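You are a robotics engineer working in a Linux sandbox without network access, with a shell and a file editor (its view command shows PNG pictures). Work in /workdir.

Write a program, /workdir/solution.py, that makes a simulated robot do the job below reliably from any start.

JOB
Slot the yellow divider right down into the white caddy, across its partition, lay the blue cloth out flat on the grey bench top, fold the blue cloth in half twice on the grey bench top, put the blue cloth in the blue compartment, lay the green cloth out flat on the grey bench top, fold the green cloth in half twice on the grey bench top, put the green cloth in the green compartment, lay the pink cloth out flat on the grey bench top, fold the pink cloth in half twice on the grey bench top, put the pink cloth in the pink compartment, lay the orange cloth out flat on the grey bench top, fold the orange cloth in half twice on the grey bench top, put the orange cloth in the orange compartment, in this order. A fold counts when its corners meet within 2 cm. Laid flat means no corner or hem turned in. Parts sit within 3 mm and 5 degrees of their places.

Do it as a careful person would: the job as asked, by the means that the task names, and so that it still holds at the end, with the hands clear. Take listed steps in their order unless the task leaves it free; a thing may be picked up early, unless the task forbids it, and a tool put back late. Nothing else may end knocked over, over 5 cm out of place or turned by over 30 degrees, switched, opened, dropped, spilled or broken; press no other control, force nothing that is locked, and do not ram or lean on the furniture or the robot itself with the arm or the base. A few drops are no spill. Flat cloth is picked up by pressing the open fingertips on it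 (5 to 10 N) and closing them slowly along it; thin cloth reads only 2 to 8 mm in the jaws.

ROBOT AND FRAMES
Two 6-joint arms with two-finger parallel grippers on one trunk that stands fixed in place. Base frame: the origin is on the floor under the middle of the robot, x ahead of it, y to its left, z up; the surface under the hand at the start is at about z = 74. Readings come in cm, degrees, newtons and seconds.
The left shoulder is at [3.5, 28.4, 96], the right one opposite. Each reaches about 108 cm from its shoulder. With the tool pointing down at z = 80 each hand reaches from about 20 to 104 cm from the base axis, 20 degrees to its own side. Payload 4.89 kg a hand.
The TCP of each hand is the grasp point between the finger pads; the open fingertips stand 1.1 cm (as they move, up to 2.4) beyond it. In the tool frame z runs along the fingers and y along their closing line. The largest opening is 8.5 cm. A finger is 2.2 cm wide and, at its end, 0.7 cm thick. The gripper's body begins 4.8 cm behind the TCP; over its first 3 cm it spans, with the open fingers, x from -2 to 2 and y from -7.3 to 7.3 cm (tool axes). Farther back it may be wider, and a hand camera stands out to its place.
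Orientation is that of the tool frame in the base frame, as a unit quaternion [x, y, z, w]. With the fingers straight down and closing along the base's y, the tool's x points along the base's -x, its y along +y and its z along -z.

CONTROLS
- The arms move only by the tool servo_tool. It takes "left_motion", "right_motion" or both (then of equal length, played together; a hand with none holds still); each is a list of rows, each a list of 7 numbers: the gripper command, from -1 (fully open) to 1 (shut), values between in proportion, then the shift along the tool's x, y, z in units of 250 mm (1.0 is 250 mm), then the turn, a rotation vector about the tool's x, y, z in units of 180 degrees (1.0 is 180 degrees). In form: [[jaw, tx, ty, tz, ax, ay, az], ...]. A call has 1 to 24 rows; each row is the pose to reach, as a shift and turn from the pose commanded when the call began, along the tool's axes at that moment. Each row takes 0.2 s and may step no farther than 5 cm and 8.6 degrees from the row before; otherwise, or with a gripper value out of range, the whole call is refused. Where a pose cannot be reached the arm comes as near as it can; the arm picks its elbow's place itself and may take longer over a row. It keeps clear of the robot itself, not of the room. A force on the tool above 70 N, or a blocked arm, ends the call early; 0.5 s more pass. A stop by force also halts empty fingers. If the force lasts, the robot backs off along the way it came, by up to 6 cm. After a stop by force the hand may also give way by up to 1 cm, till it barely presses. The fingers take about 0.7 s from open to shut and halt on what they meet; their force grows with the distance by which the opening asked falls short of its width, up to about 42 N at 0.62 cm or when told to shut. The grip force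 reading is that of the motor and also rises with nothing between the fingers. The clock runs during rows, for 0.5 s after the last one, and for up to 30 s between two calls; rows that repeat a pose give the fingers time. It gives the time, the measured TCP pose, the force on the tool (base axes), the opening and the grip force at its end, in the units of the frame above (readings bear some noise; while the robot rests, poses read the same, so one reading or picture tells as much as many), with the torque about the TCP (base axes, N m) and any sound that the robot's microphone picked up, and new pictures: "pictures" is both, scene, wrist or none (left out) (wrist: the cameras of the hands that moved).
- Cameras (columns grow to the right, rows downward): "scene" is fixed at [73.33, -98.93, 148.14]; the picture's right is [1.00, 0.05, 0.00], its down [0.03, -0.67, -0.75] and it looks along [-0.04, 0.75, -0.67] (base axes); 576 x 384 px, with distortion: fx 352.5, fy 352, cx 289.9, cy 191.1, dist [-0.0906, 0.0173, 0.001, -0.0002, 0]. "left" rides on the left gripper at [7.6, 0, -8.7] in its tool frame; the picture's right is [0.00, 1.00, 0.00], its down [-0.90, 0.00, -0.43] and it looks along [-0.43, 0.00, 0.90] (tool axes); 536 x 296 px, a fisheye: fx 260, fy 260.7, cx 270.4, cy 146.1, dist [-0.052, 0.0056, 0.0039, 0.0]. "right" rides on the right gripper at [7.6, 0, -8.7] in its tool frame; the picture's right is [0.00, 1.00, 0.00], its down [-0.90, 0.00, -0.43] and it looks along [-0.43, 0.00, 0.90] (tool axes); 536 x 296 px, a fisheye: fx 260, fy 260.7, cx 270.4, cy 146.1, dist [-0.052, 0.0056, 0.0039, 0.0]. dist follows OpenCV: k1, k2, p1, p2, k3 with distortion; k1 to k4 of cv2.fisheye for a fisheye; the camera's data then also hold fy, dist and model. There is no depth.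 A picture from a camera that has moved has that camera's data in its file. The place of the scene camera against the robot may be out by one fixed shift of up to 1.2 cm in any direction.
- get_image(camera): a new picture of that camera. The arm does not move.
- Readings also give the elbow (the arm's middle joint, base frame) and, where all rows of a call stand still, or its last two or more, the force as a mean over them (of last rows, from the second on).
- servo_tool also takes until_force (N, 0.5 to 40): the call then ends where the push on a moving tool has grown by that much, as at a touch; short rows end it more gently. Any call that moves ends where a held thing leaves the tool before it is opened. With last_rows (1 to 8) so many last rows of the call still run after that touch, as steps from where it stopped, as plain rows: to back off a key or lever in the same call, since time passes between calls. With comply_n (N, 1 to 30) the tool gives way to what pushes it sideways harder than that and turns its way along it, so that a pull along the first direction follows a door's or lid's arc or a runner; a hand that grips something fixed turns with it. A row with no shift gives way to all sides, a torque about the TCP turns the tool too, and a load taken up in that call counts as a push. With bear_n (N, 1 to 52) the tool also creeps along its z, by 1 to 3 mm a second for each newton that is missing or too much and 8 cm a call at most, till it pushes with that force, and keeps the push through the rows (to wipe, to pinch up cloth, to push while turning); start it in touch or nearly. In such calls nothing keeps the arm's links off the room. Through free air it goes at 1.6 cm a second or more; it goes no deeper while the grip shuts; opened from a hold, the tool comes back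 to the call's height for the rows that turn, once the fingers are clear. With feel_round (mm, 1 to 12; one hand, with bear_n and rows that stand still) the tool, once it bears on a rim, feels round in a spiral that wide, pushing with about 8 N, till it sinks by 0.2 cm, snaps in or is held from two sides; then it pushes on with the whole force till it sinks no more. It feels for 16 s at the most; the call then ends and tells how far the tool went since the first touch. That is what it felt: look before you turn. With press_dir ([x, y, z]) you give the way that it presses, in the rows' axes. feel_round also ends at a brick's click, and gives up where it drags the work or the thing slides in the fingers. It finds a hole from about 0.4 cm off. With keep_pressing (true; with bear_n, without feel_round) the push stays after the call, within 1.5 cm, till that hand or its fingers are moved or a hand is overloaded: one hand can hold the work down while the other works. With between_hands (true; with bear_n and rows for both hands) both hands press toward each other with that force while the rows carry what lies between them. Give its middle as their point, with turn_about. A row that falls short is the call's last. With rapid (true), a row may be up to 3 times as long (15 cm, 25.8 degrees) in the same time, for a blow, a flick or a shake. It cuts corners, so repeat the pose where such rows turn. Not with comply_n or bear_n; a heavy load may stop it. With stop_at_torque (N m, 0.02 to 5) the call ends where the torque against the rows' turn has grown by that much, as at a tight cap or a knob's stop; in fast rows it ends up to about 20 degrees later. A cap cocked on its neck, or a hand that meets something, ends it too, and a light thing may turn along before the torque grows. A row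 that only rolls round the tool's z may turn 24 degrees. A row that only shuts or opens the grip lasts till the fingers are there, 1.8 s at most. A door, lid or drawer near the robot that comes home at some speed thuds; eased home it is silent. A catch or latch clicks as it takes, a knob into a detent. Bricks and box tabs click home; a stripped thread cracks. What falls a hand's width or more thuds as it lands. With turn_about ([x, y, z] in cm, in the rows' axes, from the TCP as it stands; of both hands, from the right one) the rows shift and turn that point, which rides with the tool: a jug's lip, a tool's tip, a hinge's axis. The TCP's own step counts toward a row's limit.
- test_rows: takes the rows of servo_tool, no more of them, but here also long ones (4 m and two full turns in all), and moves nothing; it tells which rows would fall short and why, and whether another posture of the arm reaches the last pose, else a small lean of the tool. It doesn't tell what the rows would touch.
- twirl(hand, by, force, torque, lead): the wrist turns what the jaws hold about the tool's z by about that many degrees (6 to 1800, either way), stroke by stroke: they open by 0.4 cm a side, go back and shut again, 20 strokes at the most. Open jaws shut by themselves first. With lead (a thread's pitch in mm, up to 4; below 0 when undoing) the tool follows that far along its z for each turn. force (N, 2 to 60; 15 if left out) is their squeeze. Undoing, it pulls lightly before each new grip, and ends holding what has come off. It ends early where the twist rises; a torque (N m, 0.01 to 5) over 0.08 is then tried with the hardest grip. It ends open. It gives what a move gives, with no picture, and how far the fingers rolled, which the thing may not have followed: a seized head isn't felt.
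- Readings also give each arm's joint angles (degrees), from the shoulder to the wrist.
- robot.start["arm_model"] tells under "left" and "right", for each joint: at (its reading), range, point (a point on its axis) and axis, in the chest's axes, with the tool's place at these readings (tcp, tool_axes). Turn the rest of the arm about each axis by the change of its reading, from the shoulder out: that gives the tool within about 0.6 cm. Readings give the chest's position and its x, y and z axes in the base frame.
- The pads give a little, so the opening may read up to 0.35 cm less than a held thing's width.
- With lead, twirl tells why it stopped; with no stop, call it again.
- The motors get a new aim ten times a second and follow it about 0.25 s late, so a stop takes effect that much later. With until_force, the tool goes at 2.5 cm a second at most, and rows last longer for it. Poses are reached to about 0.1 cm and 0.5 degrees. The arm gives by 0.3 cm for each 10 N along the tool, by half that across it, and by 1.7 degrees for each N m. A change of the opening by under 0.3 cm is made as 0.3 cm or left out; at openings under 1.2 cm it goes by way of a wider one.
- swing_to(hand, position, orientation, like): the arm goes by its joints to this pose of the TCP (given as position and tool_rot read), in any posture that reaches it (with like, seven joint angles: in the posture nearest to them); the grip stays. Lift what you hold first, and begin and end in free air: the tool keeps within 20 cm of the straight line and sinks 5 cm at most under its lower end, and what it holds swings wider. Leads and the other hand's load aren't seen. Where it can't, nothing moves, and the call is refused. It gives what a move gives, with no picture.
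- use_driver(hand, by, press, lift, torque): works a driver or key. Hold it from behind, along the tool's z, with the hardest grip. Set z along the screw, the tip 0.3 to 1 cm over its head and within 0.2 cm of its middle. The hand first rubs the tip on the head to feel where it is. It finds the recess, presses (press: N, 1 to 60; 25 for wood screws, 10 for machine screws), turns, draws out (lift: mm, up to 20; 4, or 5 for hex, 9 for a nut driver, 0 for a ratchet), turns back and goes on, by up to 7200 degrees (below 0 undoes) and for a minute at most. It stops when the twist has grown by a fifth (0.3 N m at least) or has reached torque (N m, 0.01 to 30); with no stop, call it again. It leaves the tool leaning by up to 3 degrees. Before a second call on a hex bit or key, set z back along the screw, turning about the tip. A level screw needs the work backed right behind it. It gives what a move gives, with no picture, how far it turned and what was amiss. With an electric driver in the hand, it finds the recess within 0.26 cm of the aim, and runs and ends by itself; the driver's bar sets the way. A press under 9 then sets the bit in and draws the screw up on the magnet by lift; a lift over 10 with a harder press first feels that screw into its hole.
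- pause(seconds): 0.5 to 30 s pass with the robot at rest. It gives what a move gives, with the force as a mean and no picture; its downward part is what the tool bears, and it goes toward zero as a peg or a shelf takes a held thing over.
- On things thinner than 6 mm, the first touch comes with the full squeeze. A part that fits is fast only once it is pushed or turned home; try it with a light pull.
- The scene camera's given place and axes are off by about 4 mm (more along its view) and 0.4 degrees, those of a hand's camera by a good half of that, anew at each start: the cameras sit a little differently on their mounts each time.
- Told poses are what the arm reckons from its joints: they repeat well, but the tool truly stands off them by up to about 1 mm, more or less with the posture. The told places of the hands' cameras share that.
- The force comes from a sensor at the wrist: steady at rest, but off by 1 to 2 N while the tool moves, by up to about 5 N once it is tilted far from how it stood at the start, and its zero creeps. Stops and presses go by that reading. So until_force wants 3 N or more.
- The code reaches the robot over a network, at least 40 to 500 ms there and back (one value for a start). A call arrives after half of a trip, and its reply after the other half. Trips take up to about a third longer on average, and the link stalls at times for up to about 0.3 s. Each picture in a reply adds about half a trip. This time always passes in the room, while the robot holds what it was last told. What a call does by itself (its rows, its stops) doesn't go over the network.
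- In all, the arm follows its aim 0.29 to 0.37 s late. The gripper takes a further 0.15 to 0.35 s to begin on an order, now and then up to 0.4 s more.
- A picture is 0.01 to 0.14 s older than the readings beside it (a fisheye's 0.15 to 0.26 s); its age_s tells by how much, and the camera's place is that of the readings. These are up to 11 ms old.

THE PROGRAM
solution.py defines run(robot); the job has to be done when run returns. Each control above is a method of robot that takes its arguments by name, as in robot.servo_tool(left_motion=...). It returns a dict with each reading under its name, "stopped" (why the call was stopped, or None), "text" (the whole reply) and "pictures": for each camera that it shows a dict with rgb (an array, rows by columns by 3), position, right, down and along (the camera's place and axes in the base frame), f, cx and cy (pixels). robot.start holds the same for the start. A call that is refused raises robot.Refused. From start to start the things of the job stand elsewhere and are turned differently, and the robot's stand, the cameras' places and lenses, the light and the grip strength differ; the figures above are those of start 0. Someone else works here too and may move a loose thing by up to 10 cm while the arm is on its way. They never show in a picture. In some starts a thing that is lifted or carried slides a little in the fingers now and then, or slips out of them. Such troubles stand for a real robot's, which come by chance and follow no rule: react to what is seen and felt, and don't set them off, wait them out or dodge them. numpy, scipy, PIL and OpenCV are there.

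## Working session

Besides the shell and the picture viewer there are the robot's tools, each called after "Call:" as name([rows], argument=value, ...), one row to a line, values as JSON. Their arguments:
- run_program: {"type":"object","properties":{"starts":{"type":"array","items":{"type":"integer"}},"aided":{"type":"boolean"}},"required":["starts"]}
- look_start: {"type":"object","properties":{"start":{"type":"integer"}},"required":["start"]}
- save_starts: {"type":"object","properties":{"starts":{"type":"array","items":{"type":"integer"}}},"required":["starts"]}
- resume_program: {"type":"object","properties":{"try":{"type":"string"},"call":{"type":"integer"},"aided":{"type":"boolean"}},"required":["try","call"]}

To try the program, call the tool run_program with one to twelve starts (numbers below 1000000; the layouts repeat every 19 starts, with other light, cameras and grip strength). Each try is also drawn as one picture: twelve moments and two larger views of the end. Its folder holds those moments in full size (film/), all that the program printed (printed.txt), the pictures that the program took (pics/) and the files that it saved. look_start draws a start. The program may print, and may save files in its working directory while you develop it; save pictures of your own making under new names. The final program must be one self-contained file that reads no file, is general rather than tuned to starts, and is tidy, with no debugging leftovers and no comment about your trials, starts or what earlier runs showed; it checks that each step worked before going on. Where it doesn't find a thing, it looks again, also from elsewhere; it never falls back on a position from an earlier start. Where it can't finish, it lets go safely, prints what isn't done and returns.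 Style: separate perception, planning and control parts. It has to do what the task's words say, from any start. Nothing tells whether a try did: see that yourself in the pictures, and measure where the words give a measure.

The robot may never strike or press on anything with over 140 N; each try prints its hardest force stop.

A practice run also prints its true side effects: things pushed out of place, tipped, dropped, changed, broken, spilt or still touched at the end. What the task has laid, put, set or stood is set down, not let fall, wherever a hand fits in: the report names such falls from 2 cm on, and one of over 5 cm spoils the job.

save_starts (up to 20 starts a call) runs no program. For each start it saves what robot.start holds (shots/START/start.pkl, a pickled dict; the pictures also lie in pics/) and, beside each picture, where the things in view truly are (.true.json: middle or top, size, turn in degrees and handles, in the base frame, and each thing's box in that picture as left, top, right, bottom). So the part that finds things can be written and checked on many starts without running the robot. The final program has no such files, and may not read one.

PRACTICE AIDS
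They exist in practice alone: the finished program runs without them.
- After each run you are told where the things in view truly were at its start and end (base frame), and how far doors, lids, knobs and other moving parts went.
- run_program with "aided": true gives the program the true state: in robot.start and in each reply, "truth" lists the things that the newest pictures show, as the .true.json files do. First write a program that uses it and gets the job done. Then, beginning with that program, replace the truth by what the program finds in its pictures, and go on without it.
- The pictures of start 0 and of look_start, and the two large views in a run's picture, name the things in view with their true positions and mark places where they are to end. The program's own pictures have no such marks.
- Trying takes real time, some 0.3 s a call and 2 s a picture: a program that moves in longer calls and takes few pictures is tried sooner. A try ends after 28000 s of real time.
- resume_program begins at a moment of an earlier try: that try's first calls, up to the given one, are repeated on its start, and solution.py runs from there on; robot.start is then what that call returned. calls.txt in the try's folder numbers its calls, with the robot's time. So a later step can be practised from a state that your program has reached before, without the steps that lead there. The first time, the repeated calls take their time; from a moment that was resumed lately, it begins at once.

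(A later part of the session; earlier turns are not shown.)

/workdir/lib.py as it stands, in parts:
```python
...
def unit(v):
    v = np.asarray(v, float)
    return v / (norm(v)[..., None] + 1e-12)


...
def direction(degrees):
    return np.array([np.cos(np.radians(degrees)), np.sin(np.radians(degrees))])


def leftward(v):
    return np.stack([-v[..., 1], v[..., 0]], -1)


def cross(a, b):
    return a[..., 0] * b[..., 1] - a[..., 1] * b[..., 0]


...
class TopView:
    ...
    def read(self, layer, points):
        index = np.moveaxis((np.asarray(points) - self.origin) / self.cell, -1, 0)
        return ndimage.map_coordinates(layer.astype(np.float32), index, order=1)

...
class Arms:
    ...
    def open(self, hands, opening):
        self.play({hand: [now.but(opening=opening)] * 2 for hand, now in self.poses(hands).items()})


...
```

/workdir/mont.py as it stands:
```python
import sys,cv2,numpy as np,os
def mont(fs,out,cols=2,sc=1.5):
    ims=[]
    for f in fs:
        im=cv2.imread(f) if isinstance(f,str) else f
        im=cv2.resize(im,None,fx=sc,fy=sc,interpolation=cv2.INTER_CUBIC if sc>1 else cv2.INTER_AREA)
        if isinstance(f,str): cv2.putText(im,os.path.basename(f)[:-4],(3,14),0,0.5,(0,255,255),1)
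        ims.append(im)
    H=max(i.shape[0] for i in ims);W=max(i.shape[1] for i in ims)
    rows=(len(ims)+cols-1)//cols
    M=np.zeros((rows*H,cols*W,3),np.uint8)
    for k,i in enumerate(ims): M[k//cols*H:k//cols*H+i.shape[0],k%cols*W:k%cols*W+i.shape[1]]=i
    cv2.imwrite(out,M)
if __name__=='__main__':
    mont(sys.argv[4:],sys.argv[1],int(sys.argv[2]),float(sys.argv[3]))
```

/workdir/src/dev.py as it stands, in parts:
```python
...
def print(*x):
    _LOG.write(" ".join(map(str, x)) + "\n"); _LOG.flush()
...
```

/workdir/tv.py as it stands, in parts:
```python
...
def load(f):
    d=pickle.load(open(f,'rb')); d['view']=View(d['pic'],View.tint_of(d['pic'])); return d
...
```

View /workdir/start0/pics/000_scene.png

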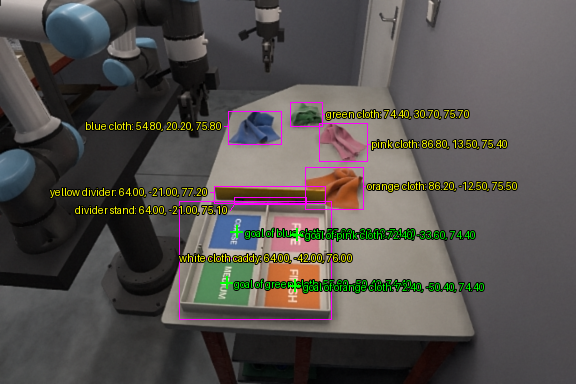

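```bash
cd /workdir && python3 -c "
import json,glob
f=glob.glob('shots/0/**/*scene*.true.json',recursive=True); d=json.load(open(f[0]))
d=d['things'] if isinstance(d,dict) else d
for x in d[:8]: print(json.dumps(x)[:900])
"; python3 sheet.py 015 12 0.15 | cut -c1-170
```

```text
{"name": "yellow divider", "centre": [64.0, -21.0, 77.2], "size": [0.4, 33.0, 5.2], "yaw": -90.0, "tilt": 0, "foot_top_z": [74.6, 79.8], "box": [214, 186, 325, 203]}
{"name": "blue cloth", "centre": [54.8, 20.2, 75.8], "corners": [[45.1, 11.2, 74.3], [59.9, 11.3, 74.7], [61.3, 25.5, 76.9], [52.1, 27.1, 75.4]], "top_z": 79.7, "own_corners": [[59.8, 21.9, 74.1], [52.1, 24.3, 74.1], [45.1, 11.2, 74.3], [65.0, 14.9, 74.1]], "lies_open": 0.36, "box": [228, 111, 281, 144]}
{"name": "grey bench top", "top": [70.0, -12.7, 74.0], "size": [97.0, 54.0], "yaw": -90.0}
{"name": "blue compartment", "top": [55.6, -33.6, 74.4], "size": [16.0, 16.0], "yaw": -90.0}
{"name": "green cloth", "centre": [74.4, 30.7, 75.7], "corners": [[71.7, 40.9, 75.3], [69.3, 24.2, 75.5], [80.9, 27.1, 74.1], [77.4, 41.4, 74.1]], "top_z": 79.4, "own_corners": [[78.0, 31.1, 74.1], [74.8, 24.8, 74.1], [80.7, 28.3, 77.3], [77.4, 41.4, 74.1]], "lies_open": 0.24, "box": [290, 102, 322, 126]}
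{"name": "green compartment", "top": [55.6, -50.4, 74.4], "size": [16.0, 16.0], "yaw": -90.0}
{"name": "pink cloth", "centre": [86.8, 13.5, 75.4], "corners": [[79.5, 12.3, 74.3], [87.6, 1.7, 74.5], [97.4, 11.3, 74.5], [82.6, 21.9, 74.1]], "top_z": 79.4, "own_corners": [[82.6, 21.9, 74.1], [83.2, 12.2, 74.1], [92.4, 2.2, 74.1], [97.4, 11.3, 74.5]], "lies_open": 0.29, "box": [319, 123, 367, 161]}
{"name": "pink compartment", "top": [72.4, -33.6, 74.4], "size": [16.0, 16.0], "yaw": -90.0}

== 015_start133
VAR FLOOR 74.26701632081485 74.3700047999904 [-0.81 -0.09 4.23] 
VAR DIV [64.31 -20.85 77.29] -0.0 [64.14 -41.86 74.37] 0.04 
VAR DIV 1.0 
VAR CAD [64.13 -41.87 74.37] TRUE yellow divider [63.5 -41.9 81.9] -90.0 3 
VAR SLOT [0.01 -0.01 0.6 ] TRUE yellow divider [63.8 -41.9 77.0] -90.0 0 TRUE white cloth caddy [63.9 -41.8 76.0] -90.0 0 
30 blue 0.15 | t68 0.36 > 2 way180 t40 s10 d4.0 W [0.24 0.19] SPAN 19.0 
43 blue 0.15 | t111 [25.3 25. 25.1 25.5] 0.4 | T [25.3 25.2 25.2 25.1 35.9 35.4] [0.5 0.1 1.2 0.1] 0.98 top1.2 > 2 way-45 t35 s0 d8 W [0.27 0.24] 
56 blue 0.4 | t142 [25.5 12.5 25.5 12.7] 0.4 | T [25.5 0.3 25.2 0.4 25.7 25.0] [0.1 1. 1.8 0.3] 0.51 top1.8 > 2 way-180 t0 s9 d6 W [0.49 0.41] 
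70 blue 0.7 | t176 [12.5 12.6 12.9 12.6] 0.4 | T [0.8 0.6 1.4 0.8 1.3 0.8] [0.1 0.1 0.1 0.4] 0.26 top1.8 
80 blue 1.0 | DONE | T [2.5 0.3 2.2 1.2 2.8 1.9] [1. 0.5 0.5 1.2] 0.27 top2.1 
82 green 0.15 | t206 0.23 > 2 way180 t40 s10 d4.0 W [0.27 0.35] SPAN 14.4 
95 green 0.15 | t246 0.27 > 2 way180 t40 s10 d4.0 W [0.24 0.27] SPAN 19.6 
108 green 0.15 | t288 [25. 23.6 24.5 24.5] 2.5 | T [22.6 21.2 24.3 23.1 35.4 28.7] [0.2 0.1 0.1 2.5] 0.91 top2.5 STROKE [50. 18.] 168 1.1 STROKE [46. -0.] 168 1.1 
114 green 0.15 | t304 [25.2 24.2 24.4 24.7] 2.5 | T [22.9 21.3 24.7 23.7 35.7 29.4] [0.3 0.1 0.1 2.2] 0.93 top2.4 > 2 way180 t40 s0 d4.0 W [0.24 0.24] SPAN 19.4 
127 green 0.15 | t342 [24.7 25.2 25.4 24.8] 1.1 | T [24.1 23.6 24.6 24.9 35.6 33.1] [0.1 1.3 0.2 0.1] 0.96 top1.3 STROKE [49. -3.] -126 1.6 
VAR TROUBLE it would not lie flat 
134 pink 0.15 | t359 0.29 > 1 way-90 t30 s0 d4.0 W [0.24] 
146 pink 0.15 | t396 0.39 > 2 way180 t40 s3 d4.0 W [0.24 0.32] SPAN 17.4 
159 pink 0.15 | t434 0.43 > 2 way0 t25 s4 d4.0 W [0.19 0.27] SPAN 17.7 
172 pink 0.15 | t471 [24.8 24.7 25.3 25.2] 0.5 | T [24.9 24.6 24.7 24.9 35.3 34.9] [0.1 0.2 0.4 1.5] 0.96 top1.9 > 2 way-120 t35 s0 d8 W [0.27 0.24] 
185 pink 0.4 | t508 [25.8 12.6 25.5 12.6] 0.4 | T [25.5 0.5 24.9 0.7 25.6 24.8] [0.1 0.5 1.2 1.5] 0.5 top2.4 > 2 way180 t0 s6 d6 W [0.43 0.43] 
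198 pink 0.7 | t541 [12.7 13.4 14.8 12.6] 0.7 | T [0.2 3.6 1.9 1.5 3.4 1.7] [3.1 1.6 0.3 2.8] 0.27 top3.6 
207 pink 1.0 | DONE | T [1.6 4.4 7.8 3.1 5.9 4.5] [6.2 5.4 0.7 4.9] 0.26 top6.2 
209 orange 0.15 | t568 0.38 > 2 way180 t40 s9 d4.0 W [0.49 0.19] SPAN 28.8 
224 orange 0.15 | t617 0.41 > 2 way180 t40 s5 d4.0 W [0.24 0.41] SPAN 17.1 
237 orange 0.15 | t654 0.44 > 2 way180 t40 s2 d4.0 W [0.24 0.24] SPAN 20.3 
253 orange 0.15 | t704 [24.8 24.3 25.3 25.1] 2.0 | T [25.4 24.4 23.3 23.7 36.1 32.2] [0.1 0.4 0.6 3.4] 0.95 top3.4 > 2 way180 t40 s0 d4.0 W [0.24 0.24] SPAN 19.7 
266 orange 0.15 | t744 [25.1 24.9 25.1 25.3] 1.2 | T [24.8 25.0 24.4 23.5 35.9 33.1] [0.1 0.1 0.6 0.1] 0.97 top1.0 > 2 way180 t40 s0 d4.0 W [0.19 0.24] SPAN 19.6 
VAR TROUBLE it would not lie flat 
== 015_start134
VAR FLOOR 74.3230715139348 74.3700047999904 [-1.02 -0.03 3.88] 
VAR DIV [64.14 -16.03 77.3 ] 0.05 [63.96 -37.02 74.37] 0.05 
VAR DIV 1.0 
VAR CAD [63.95 -36.99 74.37] TRUE yellow divider [63.6 -37.0 82.0] -90.0 3 
VAR SLOT [-0.02 -0.01 0.48] TRUE yellow divider [63.8 -37.0 77.0] -90.0 0 TRUE white cloth caddy [63.9 -37.0 76.0] -90.0 0 
30 blue 0.15 | t74 0.36 > 2 way180 t40 s10 d4.0 W [0.2 0.2] SPAN 17.7 
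43 blue 0.15 | t127 [23.9 24.8 25.7 25.1] 2.6 | T [25.5 24.7 24.5 22.1 33.3 35.1] [0.1 0.1 1. 0.1] 0.89 top2.4 > 2 way180 t40 s0 d4.0 W [0.2 0.2] SPAN 19.9 
56 blue 0.15 | t160 [25.3 22.8 25.5 22.5] 0.6 | T [24.0 22.3 25.2 22.5 33.5 33.0] [2.1 2.7 0.4 0.1] 0.9 top2.7 STROKE [47. 17.] -172 2.7 STROKE [50. -2.] -172 2.7 
62 blue 0.15 | t178 [25.4 25.1 25.4 25.1] 0.9 | T [25.2 24.9 25.0 24.8 35.3 35.4] [0.2 0.5 0.4 0.1] 0.98 top1.0 > 2 way-60 t35 s0 d8 W [0.2 0.25] 
75 blue 0.4 | t212 [25.6 12.4 25.8 12.7] 1.0 | T [25.2 0.8 25.2 0.4 25.5 24.9] [0.1 1.6 1. 0.1] 0.51 top1.6 > 2 way-180 t0 s6 d6 W [0.45 0.31] 
88 blue 0.7 | t248 [12.6 12.5 13.4 12.9] 0.7 | T [1.9 3.0 1.1 0.3 1.2 1.9] [0.2 0.1 0.1 0.2] 0.26 top2.6 
97 blue 1.0 | DONE | T [0.5 2.0 2.1 0.4 1.8 0.3] [1. 0.5 0.8 0.6] 0.27 top2.6 
99 green 0.15 | t283 0.24 > 1 way-90 t30 s0 d4.0 W [0.39] 
VAR TROUBLE a hand fell short of its goal 
114 pink 0.15 | t330 0.25 > 1 way65 t30 s0 d4.0 W [0.31] 
128 pink 0.15 | t370 0.52 > 2 way180 t40 s0 d4.0 W [0.0 0.36] 
VAR TROUBLE the fingers hold nothing 
139 pink 0.15 | t402 0.51 > 2 way0 t25 s0 d4.0 W [0.31 0.28] SPAN 22.1 
154 pink 0.15 | t454 [26.3 23.3 22.7 25.5] 5.3 | T [25.3 23.6 17.0 24.2 31.1 32.2] [2.4 1.1 0.1 0.7] 0.81 top2.8 > 2 way0 t25 s0 d4.0 W [0.2 0.28] SPAN 20.3 
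167 pink 0.15 | t495 0.61 > 2 way180 t40 s0 d4.0 W [0.2 0.2] SPAN 32.9 
VAR TROUBLE it would not lie flat 
184 orange 0.15 | t552 0.38 > 2 way180 t40 s9 d4.0 W [0.45 0.2] SPAN 27.5 
198 orange 0.15 | t601 0.42 > 2 way180 t40 s6 d4.0 W [0.31 0.31] SPAN 16.0 
211 orange 0.15 | t641 0.46 > 2 way180 t40 s8 d4.0 W [0.64 0.25] SPAN 14.8 
226 orange 0.15 | t680 [25.1 25.2 24.6 25.1] 1.0 | T [23.7 23.7 25.4 25.3 35.6 33.7] [0.1 0.1 0.3 1.6] 0.96 top1.8 > 2 way180 t40 s0 d4.0 W [0.25 0.25] SPAN 19.3 
239 orange 0.15 | t719 [25.2 25.4 25.2 24.7] 0.8 | T [23.8 24.3 25.6 25.2 35.8 34.1] [1.2 1.1 0.7 0.1] 0.96 top1.3 > 2 way-75 t20 s0 d4.2 W [0.25 0.2] 
249 orange 0.4 | t746 [25.6 12.7 25.3 12.6] 0.6 | T [24.2 1.8 25.7 0.2 25.9 23.9] [0.7 1.9 0.2 0.4] 0.5 top1.9 > 2 way-180 t0 s6 d6 W [0.39 0.31] 
262 orange 0.7 | t780 [12.8 12.9 15. 12.4] 1.8 | T [1.3 3.2 2.7 1.3 4.0 0.9] [0.2 1.7 0.5 0.1] 0.28 top2.7 
272 orange 1.0 | DONE | T [0.8 3.4 2.9 0.5 3.4 0.8] [0.5 2.1 2.6 0.5] 0.28 top3.2 
== 015_start135
VAR FLOOR 74.21480680959446 74.360023999784 [-1.19 0.16 4.39] 
VAR DIV [59.25 -20.76 77.3 ] -0.06 [59.09 -41.8 74.36] -0.01 
VAR DIV 1.0 
VAR CAD [59.03 -41.76 74.36] TRUE yellow divider [58.5 -41.8 82.0] -90.0 3 
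VAR SLOT [-0.11 -0.02 2.35] TRUE yellow divider [58.8 -41.8 78.8] -90.0 6 TRUE white cloth caddy [59.7 -41.7 76.0] -90.0 0 
30 blue 0.15 | t63 0.36 > 2 way180 t40 s10 d4.0 W [0.24 0.24] SPAN 19.0 
43 blue 0.15 | t104 [25. 25.2 25.3 24.9] 0.5 | T [25.5 25.1 24.6 24.9 35.9 34.9] [0.4 0.1 0.1 0.3] 0.97 top1.1 > 2 way-60 t35 s0 d4.2 W [0.2 0.2] 
56 blue 0.4 | t132 [26.6 12.8 25.5 12.6] 1.6 | T [25.7 1.1 25.2 2.1 26.8 24.1] [0.1 0.7 0.9 0.6] 0.52 top1.4 > 2 way-180 t0 s6 d6 W [0.37 0.31] 
69 blue 0.7 | t165 [12. 14.3 15.8 12. ] 3.3 | T [4.5 0.7 1.5 3.4 4.9 1.1] [0.1 0.7 0.4 1.4] 0.28 top2.6 
78 blue 1.0 | DONE | T [4.3 0.8 1.0 3.0 4.0 1.4] [0.5 0.8 0.6 1.1] 0.29 top2.9 
80 green 0.15 | t197 0.21 > 2 way180 t40 s10 d4.0 W [0.44 0.31] 
VAR TROUBLE a hand fell short of its goal 
92 green 0.15 | t232 0.23 > 2 way0 t25 s10 d4.0 W [0.68 0.24] SPAN 19.2 
107 green 0.15 | t272 0.49 > 2 way0 t25 s10 d4.0 W [0.2 0.54] SPAN 14.4 
122 green 0.15 | t311 [24.3 22.1 25.1 22.8] 0.7 | T [22.3 25.3 21.7 23.5 33.9 31.8] [0.1 1.2 0.3 1.9] 0.86 top2.5 > 2 way180 t40 s0 d4.0 W [0.2 0.2] SPAN 19.2 
135 green 0.15 | t348 [25.3 24.8 25. 24.2] 1.2 | T [24.5 25.1 24.2 23.8 35.4 33.6] [0.6 0.1 0.3 0.9] 0.95 top2.2 > 2 way180 t40 s0 d4.0 W [0.2 0.2] SPAN 19.3 
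VAR TROUBLE it would not lie flat 
151 pink 0.15 | t384 0.21 > 2 way180 t40 s4 d4.0 W [0.37 0.2] SPAN 16.0 
VAR TROUBLE the pink cloth is nowhere to be seen 
176 orange 0.15 | t443 0.38 > 2 way0 t25 s10 d4.0 W [0.2 0.2] SPAN 20.3 
189 orange 0.15 | t479 [25.5 25. 25.1 25.2] 0.9 | T [25.5 24.6 24.5 25.5 35.6 35.2] [0.3 0.1 0.1 0.1] 0.97 top1.2 > 2 way0 t25 s0 d4.0 W [0.2 0.2] SPAN 19.9 
203 orange 0.15 | t518 [25.2 25.2 25.5 25.6] 0.7 | T [25.0 25.0 25.2 24.8 35.4 35.4] [0.3 0.5 1. 1. ] 0.99 top1.1 > 2 way-120 t35 s0 d4.2 W [0.2 0.2] 
218 orange 0.4 | t545 [25.7 12.6 25.6 12.7] 0.5 | T [25.3 0.8 25.3 0.5 25.8 24.8] [0.6 0.7 0.1 0.2] 0.52 top1.1 > 2 way180 t0 s16 d6 W [0.44 0.37] 
231 orange 0.7 | t577 [12.5 12.8 13.3 12.9] 0.7 | T [1.9 0.5 1.0 3.1 2.4 1.5] [0.4 1. 0.2 0.5] 0.27 top2.7 
241 orange 1.0 | DONE | T [2.2 0.6 0.4 3.0 2.8 0.8] [0.8 1.6 0.8 0.7] 0.26 top2.9 
== 015_start137
VAR FLOOR 74.43220115527271 74.39000479999041 [-0.95 0.17 3.96] 
VAR DIV [54.25 -20.89 77.31] 0.01 [54.07 -41.86 74.39] 0.03 
VAR DIV 1.0 
VAR CAD [54.05 -41.82 74.39] TRUE yellow divider [53.6 -41.8 82.0] -90.0 2 
VAR SLOT [-0.03 -0.02 0.52] TRUE yellow divider [53.8 -41.8 77.0] -90.0 0 TRUE white cloth caddy [53.8 -41.8 76.0] -90.0 0 
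30 blue 0.15 | t63 0.36 > 2 way180 t40 s10 d4.0 W [0.2 0.2] SPAN 18.4 
43 blue 0.15 | t102 [24.6 22.5 25.4 23.9] 1.9 | T [25.4 20.4 21.2 24.6 32.6 32.0] [0.6 0.1 0.9 0.9] 0.87 top1.9 STROKE [36. 16.] -165 2.0 STROKE [41. -2.] -165 2.0 STROKE
51 blue 0.15 | t122 [25.3 25.4 25.1 25. ] 0.5 | T [25.2 25.1 24.9 25.4 35.8 35.3] [0.6 0.1 0.1 0.1] 0.98 top1.0 > 2 way-60 t35 s0 d8 W [0.2 0.2] 
64 blue 0.4 | t156 [25.2 12.7 25.5 12.7] 0.3 | T [25.5 0.8 25.0 0.5 25.4 25.1] [0.1 1. 1.3 1. ] 0.51 top1.3 > 2 way180 t0 s6 d6 W [0.44 0.28] 
77 blue 0.7 | t186 [12.7 12.4 12.8 12.5] 0.7 | T [0.8 0.9 1.6 0.1 1.6 0.7] [0.1 0.1 0.1 0.9] 0.26 top2.3 
86 blue 1.0 | DONE | T [2.1 0.6 2.6 0.3 2.6 2.2] [0.9 0.5 0.5 1.4] 0.27 top2.7 
88 green 0.15 | t208 0.21 > 2 way180 t40 s10 d4.0 W [0.24 0.32] SPAN 13.0 
101 green 0.15 | t241 0.5 > 2 way180 t40 s10 d4.0 W [0.28 0.36] SPAN 18.0 
115 green 0.15 | t281 0.51 > 2 way0 t40 s0 d4.0 W [0.32 0.4] SPAN 20.9 
128 green 0.15 | t315 0.47 > 2 way0 t40 s7 d4.0 W [0.44 0.64] SPAN 17.4 
141 green 0.15 | t355 [23.9 23.5 23.4 23.9] 3.9 | T [23.7 24.0 17.3 21.1 31.9 28.4] [0.5 0.2 0.1 2.1] 0.79 top2.1 > 2 way0 t40 s2 d4.0 W [0.24 0.52] SPAN 19.2 
VAR TROUBLE it would not lie flat 
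157 pink 0.15 | t397 0.27 > 2 way0 t40 s6 d4.0 W [0.32 0.32] SPAN 15.7 
170 pink 0.15 | t435 0.46 > 2 way0 t40 s2 d4.0 W [0.44 0.2] SPAN 19.6 
183 pink 0.15 | t472 0.38 > 2 way0 t40 s10 d4.0 W [0.24 0.2] SPAN 16.3 
196 pink 0.15 | t509 [24.8 24. 23.4 25. ] 1.8 | T [24.3 22.9 24.0 24.2 34.7 32.8] [0.8 0.2 0.2 2.5] 0.88 top2.5 STROKE [67. -10.] 8 1.1 STROKE [64. 9.] 8 1.1 
202 pink 0.15 | t524 [25.3 24.6 23.8 24.7] 1.7 | T [24.7 23.5 24.0 24.6 35.1 33.4] [0.8 0.2 0.2 2.2] 0.9 top2.2 > 2 way0 t40 s0 d4.0 W [0.2 0.2] SPAN 20.1 
VAR TROUBLE it would not lie flat 
218 orange 0.15 | t568 0.37 > 2 way0 t40 s10 d4.0 W [0.2 0.2] SPAN 20.1 
VAR TROUBLE a hand fell short of its goal 
238 orange 0.15 | t608 [25.2 22.9 25.5 22.7] 0.4 | T [25.7 19.8 25.2 20.7 32.5 32.6] [0.1 0.1 1.2 1.1] 0.9 top1.6 > 2 way0 t25 s0 d4.0 W [0.2 0.24] SPAN 19.8 
252 orange 0.15 | t651 [25.3 24.9 24.8 25. ] 1.0 | T [24.1 23.5 25.7 24.7 35.4 33.8] [1.7 3.4 0.3 0.1] 0.98 top3.4 STROKE [64. 13.] -44 1.4 
258 orange 0.15 | t664 [24.9 25.4 24.9 25.5] 2.7 | T [23.7 19.4 25.5 24.9 35.2 30.6] [1.6 3.4 0.6 0.1] 0.94 top3.9 > 2 way0 t25 s0 d4.0 W [0.2 0.2] SPAN 19.8 
274 orange 0.15 | t701 [25.6 22.7 25.5 22.9] 0.3 | T [25.8 20.2 24.9 21.9 32.3 33.6] [0.2 0.1 0.7 2.2] 0.91 top2.2 STROKE [62. 13.] -9 2.6 STROKE [65. 32.] -9 2.6 
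VAR TROUBLE it would not lie flat 
== 015_start144
VAR FLOOR 74.05462153403619 74.400023999856 [-0.79 0.14 2.84] 
VAR DIV [64.34 -25.86 77.31] 0.22 [64.26 -46.9 74.4 ] 0.21 
VAR DIV 1.0 
VAR CAD [64.21 -46.89 74.4 ] TRUE yellow divider [63.5 -47.0 82.0] -90.0 3 
VAR SLOT [-0.05 -0.04 0.48] TRUE yellow divider [63.8 -47.0 77.0] -90.0 0 TRUE white cloth caddy [63.9 -46.9 76.0] -90.0 0 
30 blue 0.15 | t65 0.36 > 2 way180 t40 s10 d4.0 W [0.16 0.2] SPAN 17.7 
43 blue 0.15 | t105 [25.3 25.2 25.4 25.3] 1.1 | T [25.4 24.8 24.0 25.4 35.4 35.0] [0.5 0.1 0.1 1.1] 0.98 top1.1 STROKE [50. -6.] -176 1.2 
47 blue 0.15 | t115 [25.1 25.4 25.5 25.2] 0.7 | T [25.4 25.2 24.5 25.4 35.9 35.0] [0.5 0.1 0.1 1.1] 0.98 top1.1 > 2 way-60 t20 s0 d4.2 W [0.24 0.2] 
57 blue 0.4 | t143 [26.4 12.8 25.6 12.6] 1.2 | T [25.5 1.1 24.9 1.8 26.4 24.2] [0.1 1.6 2.2 1.3] 0.51 top2.2 > 2 way180 t0 s6 d6 W [0.84 0.4] 
70 blue 0.7 | t174 [12.6 13.2 13.5 12.5] 1.3 | T [1.5 1.7 0.2 1.9 1.8 1.9] [0.8 0.1 0.2 2.6] 0.26 top2.6 
79 blue 1.0 | DONE | T [14.6 13.7 1.3 6.0 4.7 14.0] [0.5 0.6 0.6 0.7] 0.34 top5.8 
81 green 0.15 | t201 0.21 > 2 way0 t25 s10 d4.0 W [0.2 0.44] SPAN 13.7 
94 green 0.15 | t240 0.47 > 2 way0 t25 s1 d4.0 W [0.2 0.2] SPAN 29.8 
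108 green 0.15 | t282 0.53 > 2 way0 t25 s0 d4.0 W [0.28 0.2] SPAN 19.1 
121 green 0.15 | t318 [24.9 25.7 24.9 21.5] 3.0 | T [23.4 23.5 20.4 24.7 32.7 32.3] [0.4 1.9 0.2 0.1] 0.86 top3.1 > 2 way180 t40 s1 d4.0 W [0.2 0.08] 
VAR TROUBLE stopped in row 16 (right hand): the held thing left the tool; the commanded pose is now the measured one 
133 green 0.15 | t352 0.31 > 2 way0 t25 s10 d4.0 W [0.4 0.24] SPAN 15.8 
VAR TROUBLE it would not lie flat 
149 pink 0.15 | t398 0.25 > 2 way180 t40 s7 d4.0 W [0.8 0.4] SPAN 17.9 
163 pink 0.15 | t437 [23.7 21.1 24.5 22.1] 5.7 | T [19.8 25.2 11.4 24.8 30.7 27.5] [0.1 0.1 0.3 0.2] 0.7 top2.7 > 2 way180 t40 s6 d4.0 W [0.24 0.2] SPAN 15.9 
176 pink 0.15 | t473 [25.3 23.4 25.1 25.5] 0.8 | T [24.9 25.2 22.5 24.9 35.2 33.7] [0.7 0.3 0.4 0.9] 0.93 top2.2 > 2 way180 t40 s0 d4.0 W [0.2 0.2] SPAN 19.4 
189 pink 0.15 | t512 [25.5 25.2 25.3 24.8] 0.6 | T [25.3 24.4 24.9 25.3 35.5 35.1] [0.1 0.2 0.6 0.3] 0.97 top1.4 > 2 way75 t35 s0 d4.2 W [0.2 0.2] 
202 pink 0.4 | t537 [26.3 12.4 25.9 13.9] 1.3 | T [0.9 25.0 3.5 25.5 24.2 26.3] [0.3 0.6 0.4 0.6] 0.53 top1.8 > 2 way-180 t0 s16 d6 W [0.36 0.32] 
215 pink 0.7 | t566 [12.9 13.4 15.2 12.5] 2.2 | T [0.7 3.8 3.5 2.0 4.4 2.1] [0.7 1.1 0.1 0.1] 0.27 top2.3 
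225 pink 1.0 | DONE | T [1.8 2.5 3.6 0.7 4.1 1.1] [1. 0.8 0.5 0.5] 0.27 top3.0 
227 orange 0.15 | t595 0.38 > 2 way0 t25 s10 d4.0 W [0.2 0.2] SPAN 19.5 
240 orange 0.15 | t636 [25.3 25.2 25.4 25.5] 0.9 | T [25.4 25.1 23.7 24.4 36.0 33.7] [0.1 0.1 0.4 2.9] 0.97 top2.9 > 2 way-120 t35 s0 d8 W [0.2 0.2] 
254 orange 0.4 | t664 [25.7 12.6 25.2 12.8] 0.6 | T [24.9 0.4 24.1 2.1 24.9 24.2] [0.1 1. 1.5 3.1] 0.5 top3.1 > 2 way180 t0 s6 d6 W [1.0 0.4] 
267 orange 0.7 | t694 [13. 12.6 12.6 12.6] 0.3 | T [0.6 0.2 1.6 1.7 0.4 1.8] [2.3 2.7 3.4 1.5] 0.26 top3.4 
277 orange 1.0 | DONE | T [2.3 0.5 0.4 2.3 1.9 0.2] [1. 1.9 2.1 0.5] 0.26 top2.5 
== 015_start146
VAR FLOOR 74.18562589424606 74.340023999856 [-0.9 -0.58 3.86] 
VAR DIV [69.24 -16.05 77.22] -0.13 [69.03 -37.1 74.34] -0.08 
VAR DIV 1.0 
VAR CAD [68.99 -37.1 74.34] TRUE yellow divider [68.5 -37.1 82.0] -90.0 3 
VAR SLOT [-0. -0.04 0.53] TRUE yellow divider [68.7 -37.1 77.0] -90.0 0 TRUE white cloth caddy [68.8 -37.1 76.0] -90.0 0 
30 blue 0.15 | t67 0.36 > 2 way180 t40 s10 d4.0 W [0.2 0.2] SPAN 18.4 
43 blue 0.15 | t108 [25.2 24.8 25.4 24.8] 0.5 | T [25.5 25.2 24.2 25.6 36.1 35.0] [0.1 0.1 0.7 0.5] 0.97 top0.9 > 2 way-75 t20 s0 d8 W [0.25 0.25] 
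53 blue 0.4 | t138 [25.6 12.8 25.5 12.5] 0.2 | T [25.5 0.6 25.2 0.6 25.8 25.0] [0.1 0.7 1. 1. ] 0.51 top1.2 > 2 way-180 t0 s6 d6 W [0.55 0.53] 
66 blue 0.7 | t167 [12.9 12.7 12.8 12.5] 0.2 | T [1.1 0.8 1.0 0.5 1.5 0.6] [0.6 0.1 0.1 1.1] 0.27 top1.9 
75 blue 1.0 | DONE | T [11.2 8.9 1.1 11.1 10.0 9.1] [0.5 0.6 0.5 1.4] 0.31 top5.3 
77 green 0.15 | t196 0.26 > 1 way-90 t30 s0 d4.0 W [0.28] 
VAR TROUBLE a hand fell short of its goal 
92 pink 0.15 | t245 0.26 > 1 way90 t30 s0 d4.0 W [0.95] 
106 pink 0.15 | t280 0.31 > 2 way180 t40 s4 d4.0 W [0.75 0.25] SPAN 19.3 
120 pink 0.15 | t327 0.62 > 2 way180 t40 s1 d4.0 W [0.25 0.2] SPAN 19.2 
133 pink 0.15 | t366 [24.1 24.9 25.5 25.1] 1.1 | T [23.1 25.2 23.8 24.8 33.3 35.2] [0.1 0.1 0.3 0.1] 0.93 top2.4 STROKE [52. 13.] 140 1.2 
137 pink 0.15 | t377 0.39 > 2 way180 t40 s10 d4.0 W [0.2 0.4] SPAN 20.0 
VAR TROUBLE it would not lie flat 
154 orange 0.15 | t426 0.38 > 1 way-90 t30 s0 d4.0 W [0.25] 
168 orange 0.15 | t467 0.46 > 2 way180 t40 s0 d4.0 W [0.2 0.25] SPAN 25.6 
182 orange 0.15 | t512 0.69 > 2 way180 t40 s0 d4.0 W [0.25 0.28] SPAN 19.9 
195 orange 0.15 | t547 [25.5 24.4 25.1 25.1] 1.5 | T [24.0 22.7 25.2 24.7 34.7 33.6] [0.1 0.9 0.3 0.9] 0.94 top3.4 STROKE [49. 15.] 140 1.6 
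199 orange 0.15 | t558 [25.3 25. 25.2 24.4] 2.2 | T [22.7 23.0 25.2 25.1 34.6 33.2] [0.1 -1.5 0.6 0.9] 0.94 top2.0 > 2 way180 t40 s0 d4.0 W [0.2 0.25] SPAN 19.5 
VAR TROUBLE it would not lie flat 
```

View /workdir/v/a.png

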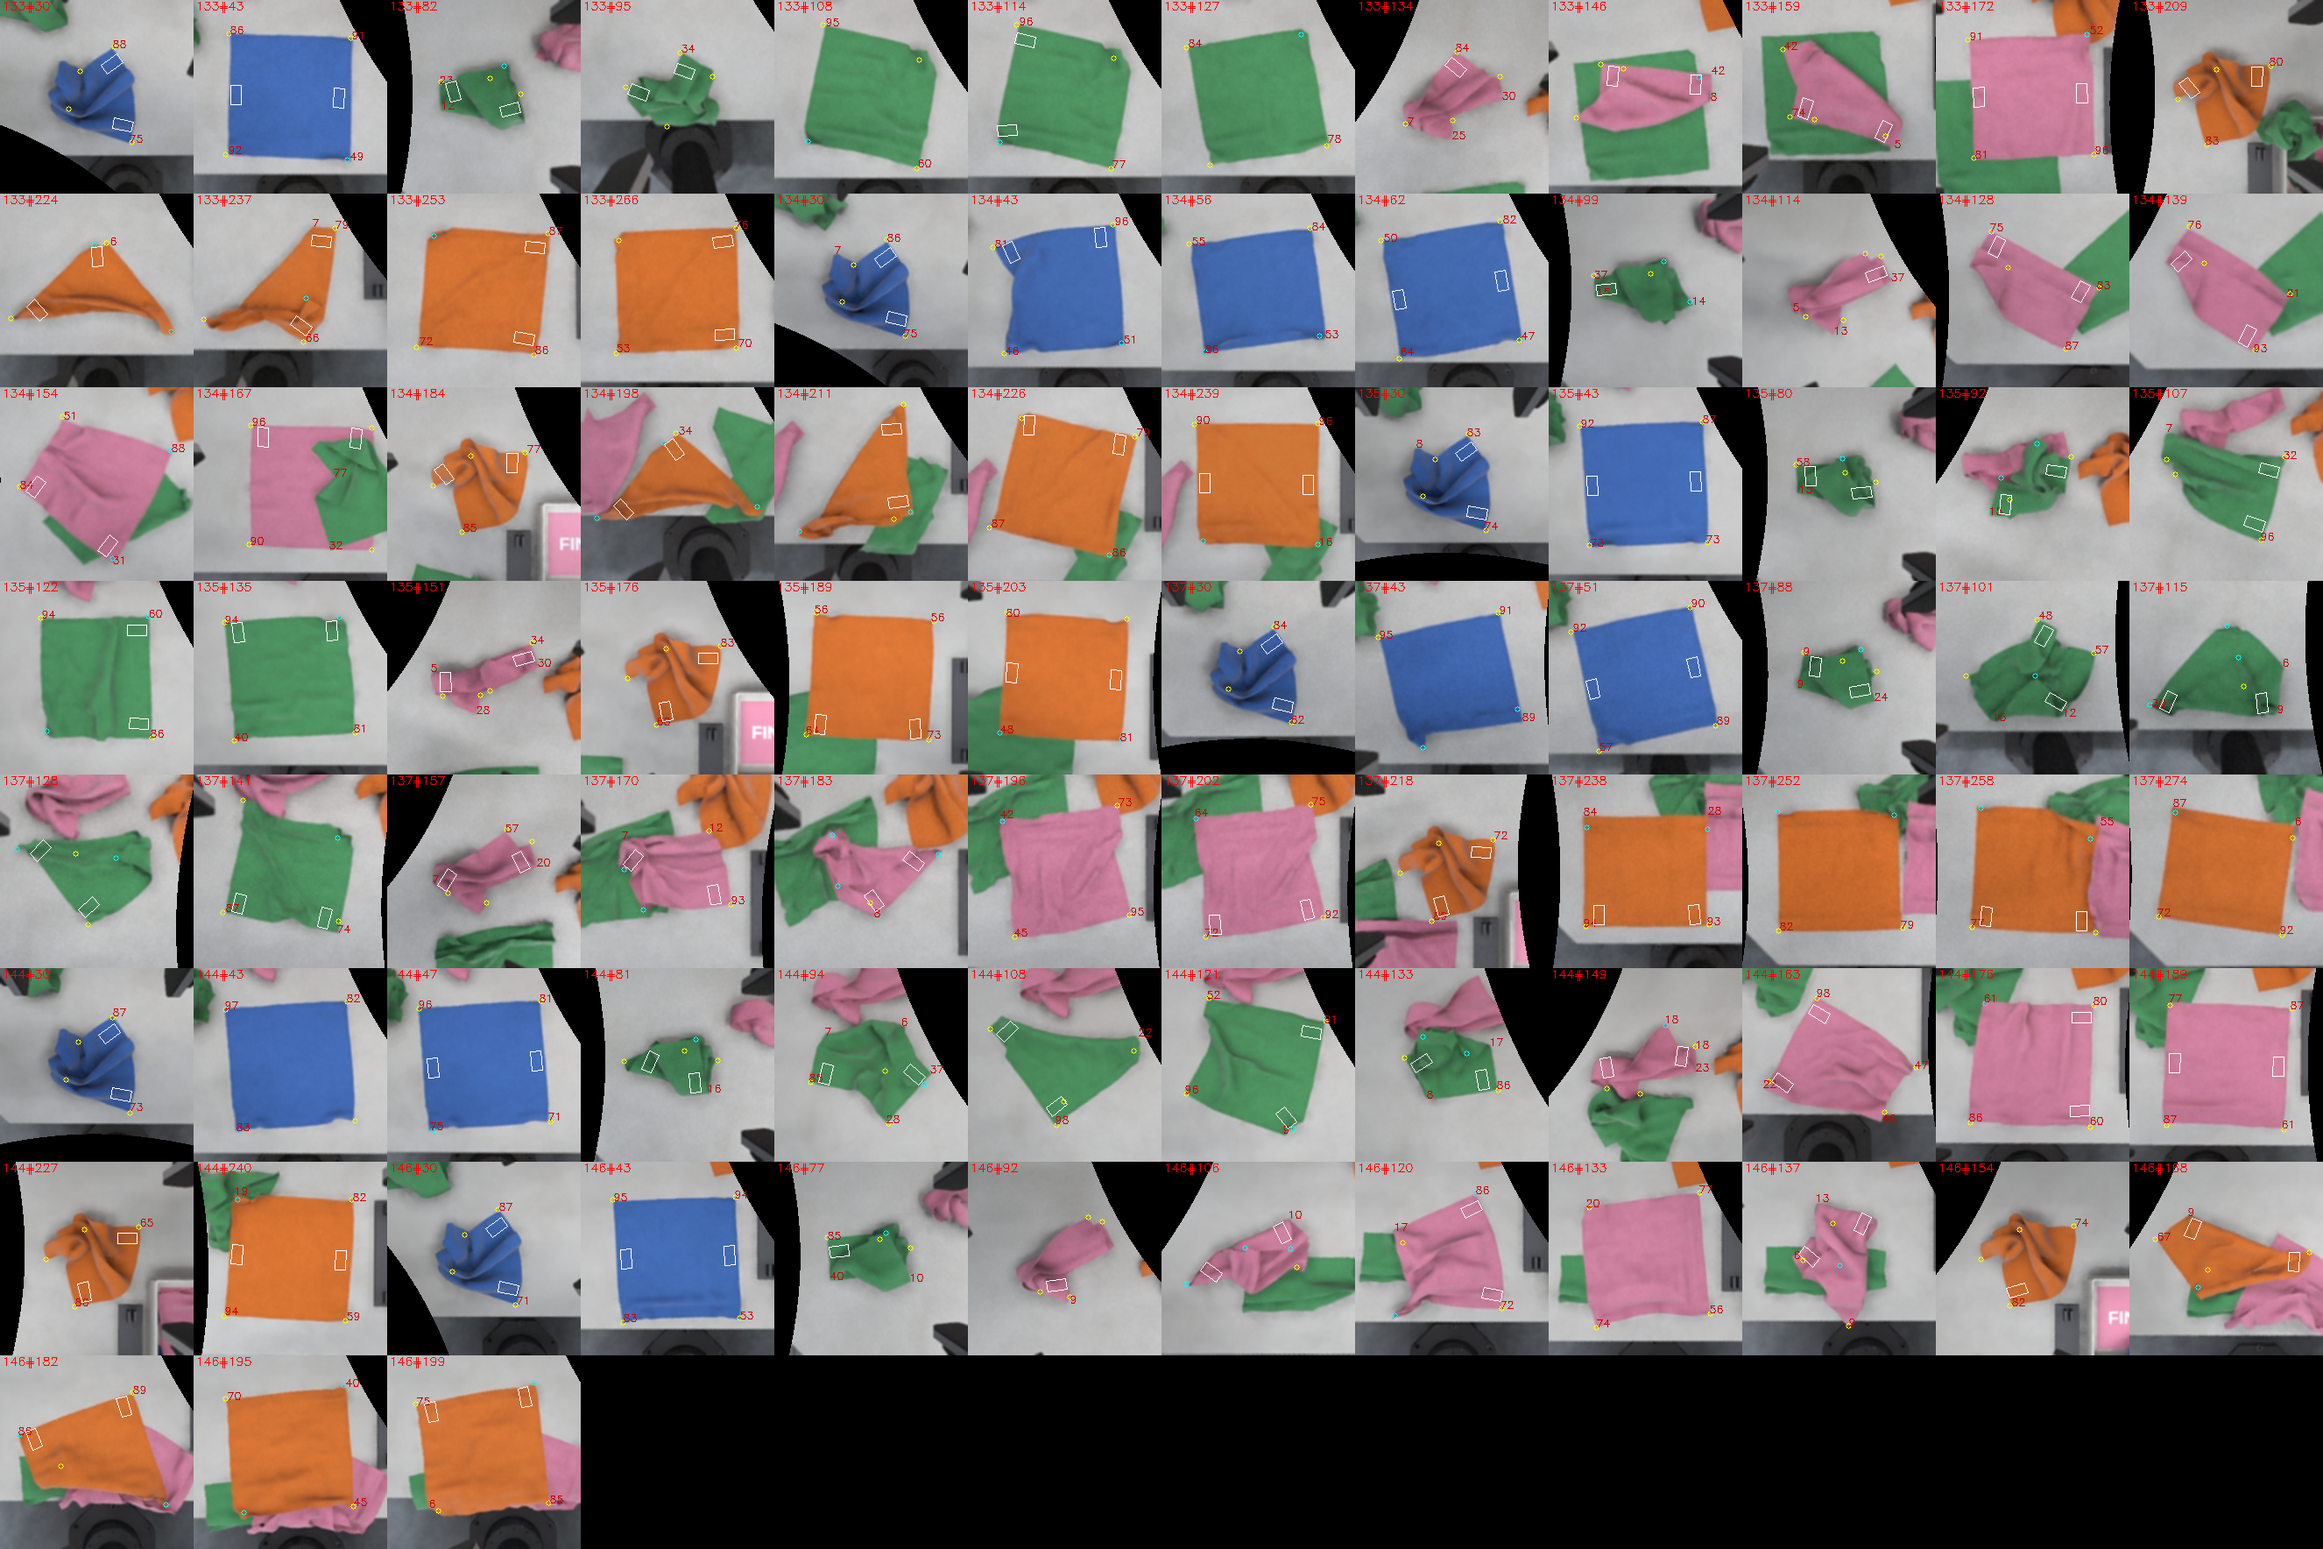

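```bash
cd /workdir && cat tv.py && cat > t8.py <<'E'
import sys,ast
from tv import *
for run in sys.argv[1:]:
  for d in sorted(glob.glob(f'runs/{run}_*')):
    L=open(d+'/log.txt').read().split('\n'); way=None; W=''
    for l in L:
        if l.startswith('PLAN'): way=float(l.split('way')[1].split()[0]); pl=l; grips=ast.literal_eval(l.split(' ',2)[2].split('|')[0])
        if l.startswith('W '): W=l
        if l.startswith('SEE'):
            _,n,cl,th=l.split()[:4]; th=float(th)
            if th<.3: continue
            x=load(f'{d}/v{int(n):04d}.pkl'); t=x['truth'].get(cl+' cloth'); c=np.array(t['own_corners']); m=np.array(t['centre'])
            if th==0.4:
                u=direction(way); q=np.c_[(c[:,:2]-m[:2])@u,(c[:,:2]-m[:2])@leftward(u),c[:,2]-74]
                print(d[-3:],cl,'F1',W,' '.join(f'({a:.1f} {b:.1f} {z:.1f})' for a,b,z in q)); c1=c
            elif th==0.7:
                u=direction(way); q=np.c_[(c[:,:2]-m[:2])@u,(c[:,:2]-m[:2])@leftward(u),c[:,2]-74]
                g=np.array([p[1:3] for p in grips]); e=unit(g[0]-g[1]); 
                print('        F2',W,' '.join(f'({a:.1f} {b:.1f} {z:.1f})' for a,b,z in q),' len from pinch',abs(cross(e,c1[:,:2]-g.mean(0))).round(1),'open side', 'L' if (c1[:,:2].mean(0)-g.mean(0))@e>0 else 'R')
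            else: print('        ST',' '.join(f'({a:.1f} {b:.1f} {z:.1f})' for a,b,z in c-[m[0],m[1],74]))
E
python3 t8.py 014 015
```

```text
import sys,pickle,glob,numpy as np,cv2
from lib import *
from mont import mont
def load(f):
    d=pickle.load(open(f,'rb')); d['view']=View(d['pic'],View.tint_of(d['pic'])); return d
def draw(top,sc=1):
    im=np.clip(top.rgb[::-1,::-1,::-1]*190,0,255).astype(np.uint8).copy()
    im=cv2.resize(im,None,fx=sc,fy=sc,interpolation=cv2.INTER_CUBIC); n=top.rgb.shape[0]
    px=lambda p:(int((n-1-(p[1]-top.origin[1])/top.cell)*sc),int((n-1-(p[0]-top.origin[0])/top.cell)*sc))
    return im,px
def tile(f,cl,half=20,cell=0.125,z=74.5):
    d=load(f); t=d['truth'][cl+' cloth']
    top=TopView(d['view'],z,t['centre'],half,cell); im,px=draw(top)
    for k,c in enumerate(t['own_corners']):
        cv2.circle(im,px(c),3,(0,255,255),1); cv2.putText(im,f"{k}:{c[2]-74:.1f}",px(c),0,0.4,(0,255,255),1)
    cv2.putText(im,f[5:-4],(2,10),0,0.4,(255,255,255),1)
    return im
CAD=lambda t: rectangle(t['white cloth caddy']['centre'],0,35,35) if 'white cloth caddy' in t else None
def ctile(f,cl,half=16,cell=0.12,d=None,label=None):
    d=d or load(f); t=d['truth'][cl+' cloth']
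    c=find_cloth(d['view'],cl,74.15,t['centre'],CAD(d['truth']))
    top=TopView(d['view'],74.15,c.middle if c else t['centre'],half,cell); im,px=draw(top)
    for k,p in enumerate(t['own_corners']):
        cv2.circle(im,px(p),4,(0,255,255) if p[2]<74.9 else (255,255,0),1)
    if c:
        for p in c.outline[::3]: cv2.circle(im,px(p),0,(0,0,0),1)
        for k in c.corners():
            if k.promise>0.03:
                for w in (k.ahead,k.behind): cv2.line(im,px(k.tip),px(k.tip+2.5*w),(0,0,255),1)
                cv2.putText(im,f"{k.promise*100:.0f}",px(k.tip),0,0.45,(0,0,200),1)
    cv2.putText(im,label or f[5:-4]+('' if c and c.whole else ' CUT'),(2,10),0,0.4,(0,0,0),1)
    return im
119 blue F1 W [0.23, 0.23] (-6.3 -13.0 0.3) (-5.5 12.5 0.1) (-3.2 12.8 0.1) (-3.5 -12.8 0.1)
        F2 W [0.52, 1.0] (-4.9 -6.4 0.1) (-6.0 -5.3 0.3) (-7.1 -3.2 0.4) (-5.4 -2.8 0.4)  len from pinch [13.1 12.4 12.7 12.9] open side L
        ST (4.6 6.8 0.5) (6.2 5.3 1.0) (6.6 4.3 0.7) (5.7 4.7 2.0)
120 blue F1 W [0.23, 0.23] (-6.2 -12.8 0.2) (-5.8 12.4 0.1) (-1.1 12.1 0.1) (-6.0 -12.6 0.1)
        F2 W [0.44, 0.4] (-6.4 6.5 0.9) (-4.8 5.5 0.9) (-6.2 5.0 0.3) (-6.2 6.3 0.8)  len from pinch [12.6 12.5 12.2 12.4] open side R
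        ST (6.1 -6.6 0.6) (5.8 -5.1 0.5) (6.4 -5.1 0.6) (6.2 -6.4 0.5)
121 blue F1 W [0.24, 0.24] (-6.3 -12.7 0.7) (-5.9 12.5 0.3) (-6.1 12.8 0.1) (-6.0 -12.6 0.1)
        F2 W [0.48, 0.52] (-6.4 6.2 1.0) (-5.2 6.1 0.2) (-5.9 6.0 0.2) (-6.3 6.0 0.7)  len from pinch [12.7 12.6 12.9 12.5] open side R
        ST (6.6 -6.1 1.5) (6.0 -5.4 0.5) (6.5 -5.3 0.7) (6.5 -5.9 0.9)
133 blue F1 W [0.27, 0.24] (-5.9 13.0 0.1) (-5.5 -12.4 1.0) (-5.7 -12.7 1.8) (-6.1 12.6 0.3)
        F2 W [0.49, 0.41] (-6.4 -6.2 0.1) (-5.7 -5.9 0.1) (-5.1 -6.1 0.1) (-6.3 -5.4 0.4)  len from pinch [12.9 12.6 12.8 12.5] open side L
        ST (7.4 5.3 1.0) (5.2 6.4 0.5) (4.9 6.5 0.5) (6.3 4.8 1.2)
133 pink F1 W [0.27, 0.24] (-6.1 12.9 0.1) (-5.2 -12.6 0.5) (-5.7 -12.7 1.2) (-5.8 12.2 1.5)
        F2 W [0.43, 0.43] (-7.3 -4.5 3.1) (-7.4 -4.3 1.6) (-4.5 -6.4 0.3) (-6.0 -5.3 2.8)  len from pinch [13.  12.5 12.6 12.3] open side L
        ST (6.6 2.4 6.2) (6.4 4.0 5.4) (3.7 7.5 0.7) (4.9 -0.2 4.9)
134 blue F1 W [0.2, 0.25] (-5.9 12.9 0.1) (-6.0 -12.4 1.6) (-5.2 -12.7 1.0) (-5.6 12.6 0.1)
        F2 W [0.45, 0.31] (-6.6 -5.5 0.2) (-4.8 -6.0 0.1) (-7.4 -4.6 0.1) (-6.5 -5.2 0.2)  len from pinch [12.8 12.4 12.7 12.5] open side L
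        ST (6.1 5.8 1.0) (5.7 5.5 0.5) (7.6 4.8 0.8) (5.7 5.8 0.6)
134 orange F1 W [0.25, 0.2] (-6.0 -12.9 0.7) (-5.0 11.3 1.9) (-5.4 13.0 0.2) (-6.1 -12.7 0.4)
        F2 W [0.39, 0.31] (-4.7 -6.4 0.2) (-5.1 -5.2 1.7) (-8.2 -4.4 0.5) (-5.8 -5.7 0.1)  len from pinch [12.8 11.4 13.2 12.5] open side L
        ST (4.5 6.6 0.5) (4.3 5.8 2.1) (7.6 5.2 2.6) (4.9 6.3 0.5)
135 blue F1 W [0.2, 0.2] (-4.3 13.8 0.1) (-6.4 -11.8 0.7) (-6.5 -12.9 0.9) (-5.7 12.3 0.6)
        F2 W [0.37, 0.31] (-8.6 -3.2 0.1) (-5.1 -6.0 0.7) (-5.2 -6.7 0.4) (-6.1 -5.5 1.4)  len from pinch [13.4 12.2 13.3 11.9] open side L
        ST (8.3 3.9 0.5) (4.7 6.3 0.8) (5.4 6.6 0.6) (6.0 5.8 1.1)
135 orange F1 W [0.2, 0.2] (-5.9 -13.0 0.6) (-6.1 12.3 0.7) (-5.4 12.8 0.1) (-6.0 -12.5 0.2)
        F2 W [0.44, 0.37] (-4.6 -6.7 0.4) (-6.4 -6.0 1.0) (-6.7 -5.6 0.2) (-6.9 -4.6 0.5)  len from pinch [12.7 12.6 13.1 12.2] open side L
        ST (4.4 7.1 0.8) (6.2 5.8 1.6) (6.8 5.6 0.8) (6.7 5.2 0.7)
137 blue F1 W [0.2, 0.2] (-5.9 12.9 0.1) (-5.2 -12.7 1.0) (-6.0 -12.6 1.3) (-6.1 12.4 1.0)
        F2 W [0.44, 0.28] (-6.3 -6.1 0.1) (-5.5 -6.1 0.1) (-4.8 -6.7 0.1) (-6.2 -6.0 0.9)  len from pinch [12.8 12.7 12.6 12.4] open side L
        ST (6.3 5.2 0.9) (5.5 7.1 0.5) (5.0 7.4 0.5) (6.1 5.0 1.4)
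144 blue F1 W [0.24, 0.2] (-5.0 13.6 0.1) (-4.9 -11.9 1.6) (-5.7 -12.7 2.2) (-6.1 12.2 1.3)
        F2 W [0.84, 0.4] (-7.3 -4.8 0.8) (-6.0 -4.1 0.1) (-5.8 -5.8 0.2) (-5.8 -6.0 2.6)  len from pinch [13.2 12.3 13.2 11.7] open side L
        ST (7.9 7.7 0.5) (8.2 -6.9 0.6) (3.5 6.0 0.6) (2.2 5.7 0.7)
144 pink F1 W [0.2, 0.2] (-5.9 -12.1 0.3) (-6.3 -13.0 0.6) (-7.5 12.0 0.4) (-4.2 13.3 0.6)
        F2 W [0.36, 0.32] (-6.8 5.0 0.7) (-6.6 5.7 1.1) (-3.5 7.9 0.1) (-4.8 4.6 0.1)  len from pinch [12.1 13.  12.  13.3] open side R
        ST (7.1 -4.5 1.0) (5.7 -5.6 0.8) (4.6 -7.8 0.5) (6.4 -4.7 0.5)
144 orange F1 W [0.2, 0.2] (-3.8 -12.5 0.1) (-5.3 12.4 1.0) (-5.8 12.4 1.5) (-5.8 -11.8 3.1)
        F2 W [1.0, 0.4] (-6.2 -5.4 2.3) (-5.9 -4.9 2.7) (-5.9 -5.1 3.4) (-4.6 -6.1 1.5)  len from pinch [12.5 12.4 12.3 11.8] open side L
        ST (7.5 5.2 1.0) (5.3 5.9 1.9) (5.8 6.1 2.1) (5.4 6.1 0.5)
146 blue F1 W [0.25, 0.25] (-6.1 12.9 0.1) (-5.5 -12.6 0.7) (-6.1 -12.9 1.0) (-6.3 12.4 1.0)
        F2 W [0.55, 0.53] (-6.7 -6.1 0.6) (-5.7 -5.6 0.1) (-5.2 -6.2 0.1) (-6.2 -5.9 1.1)  len from pinch [13.1 12.4 12.7 12.5] open side L
        ST (11.0 -0.8 0.5) (-0.1 -1.9 0.6) (3.7 6.1 0.5) (2.8 6.7 1.4)
```

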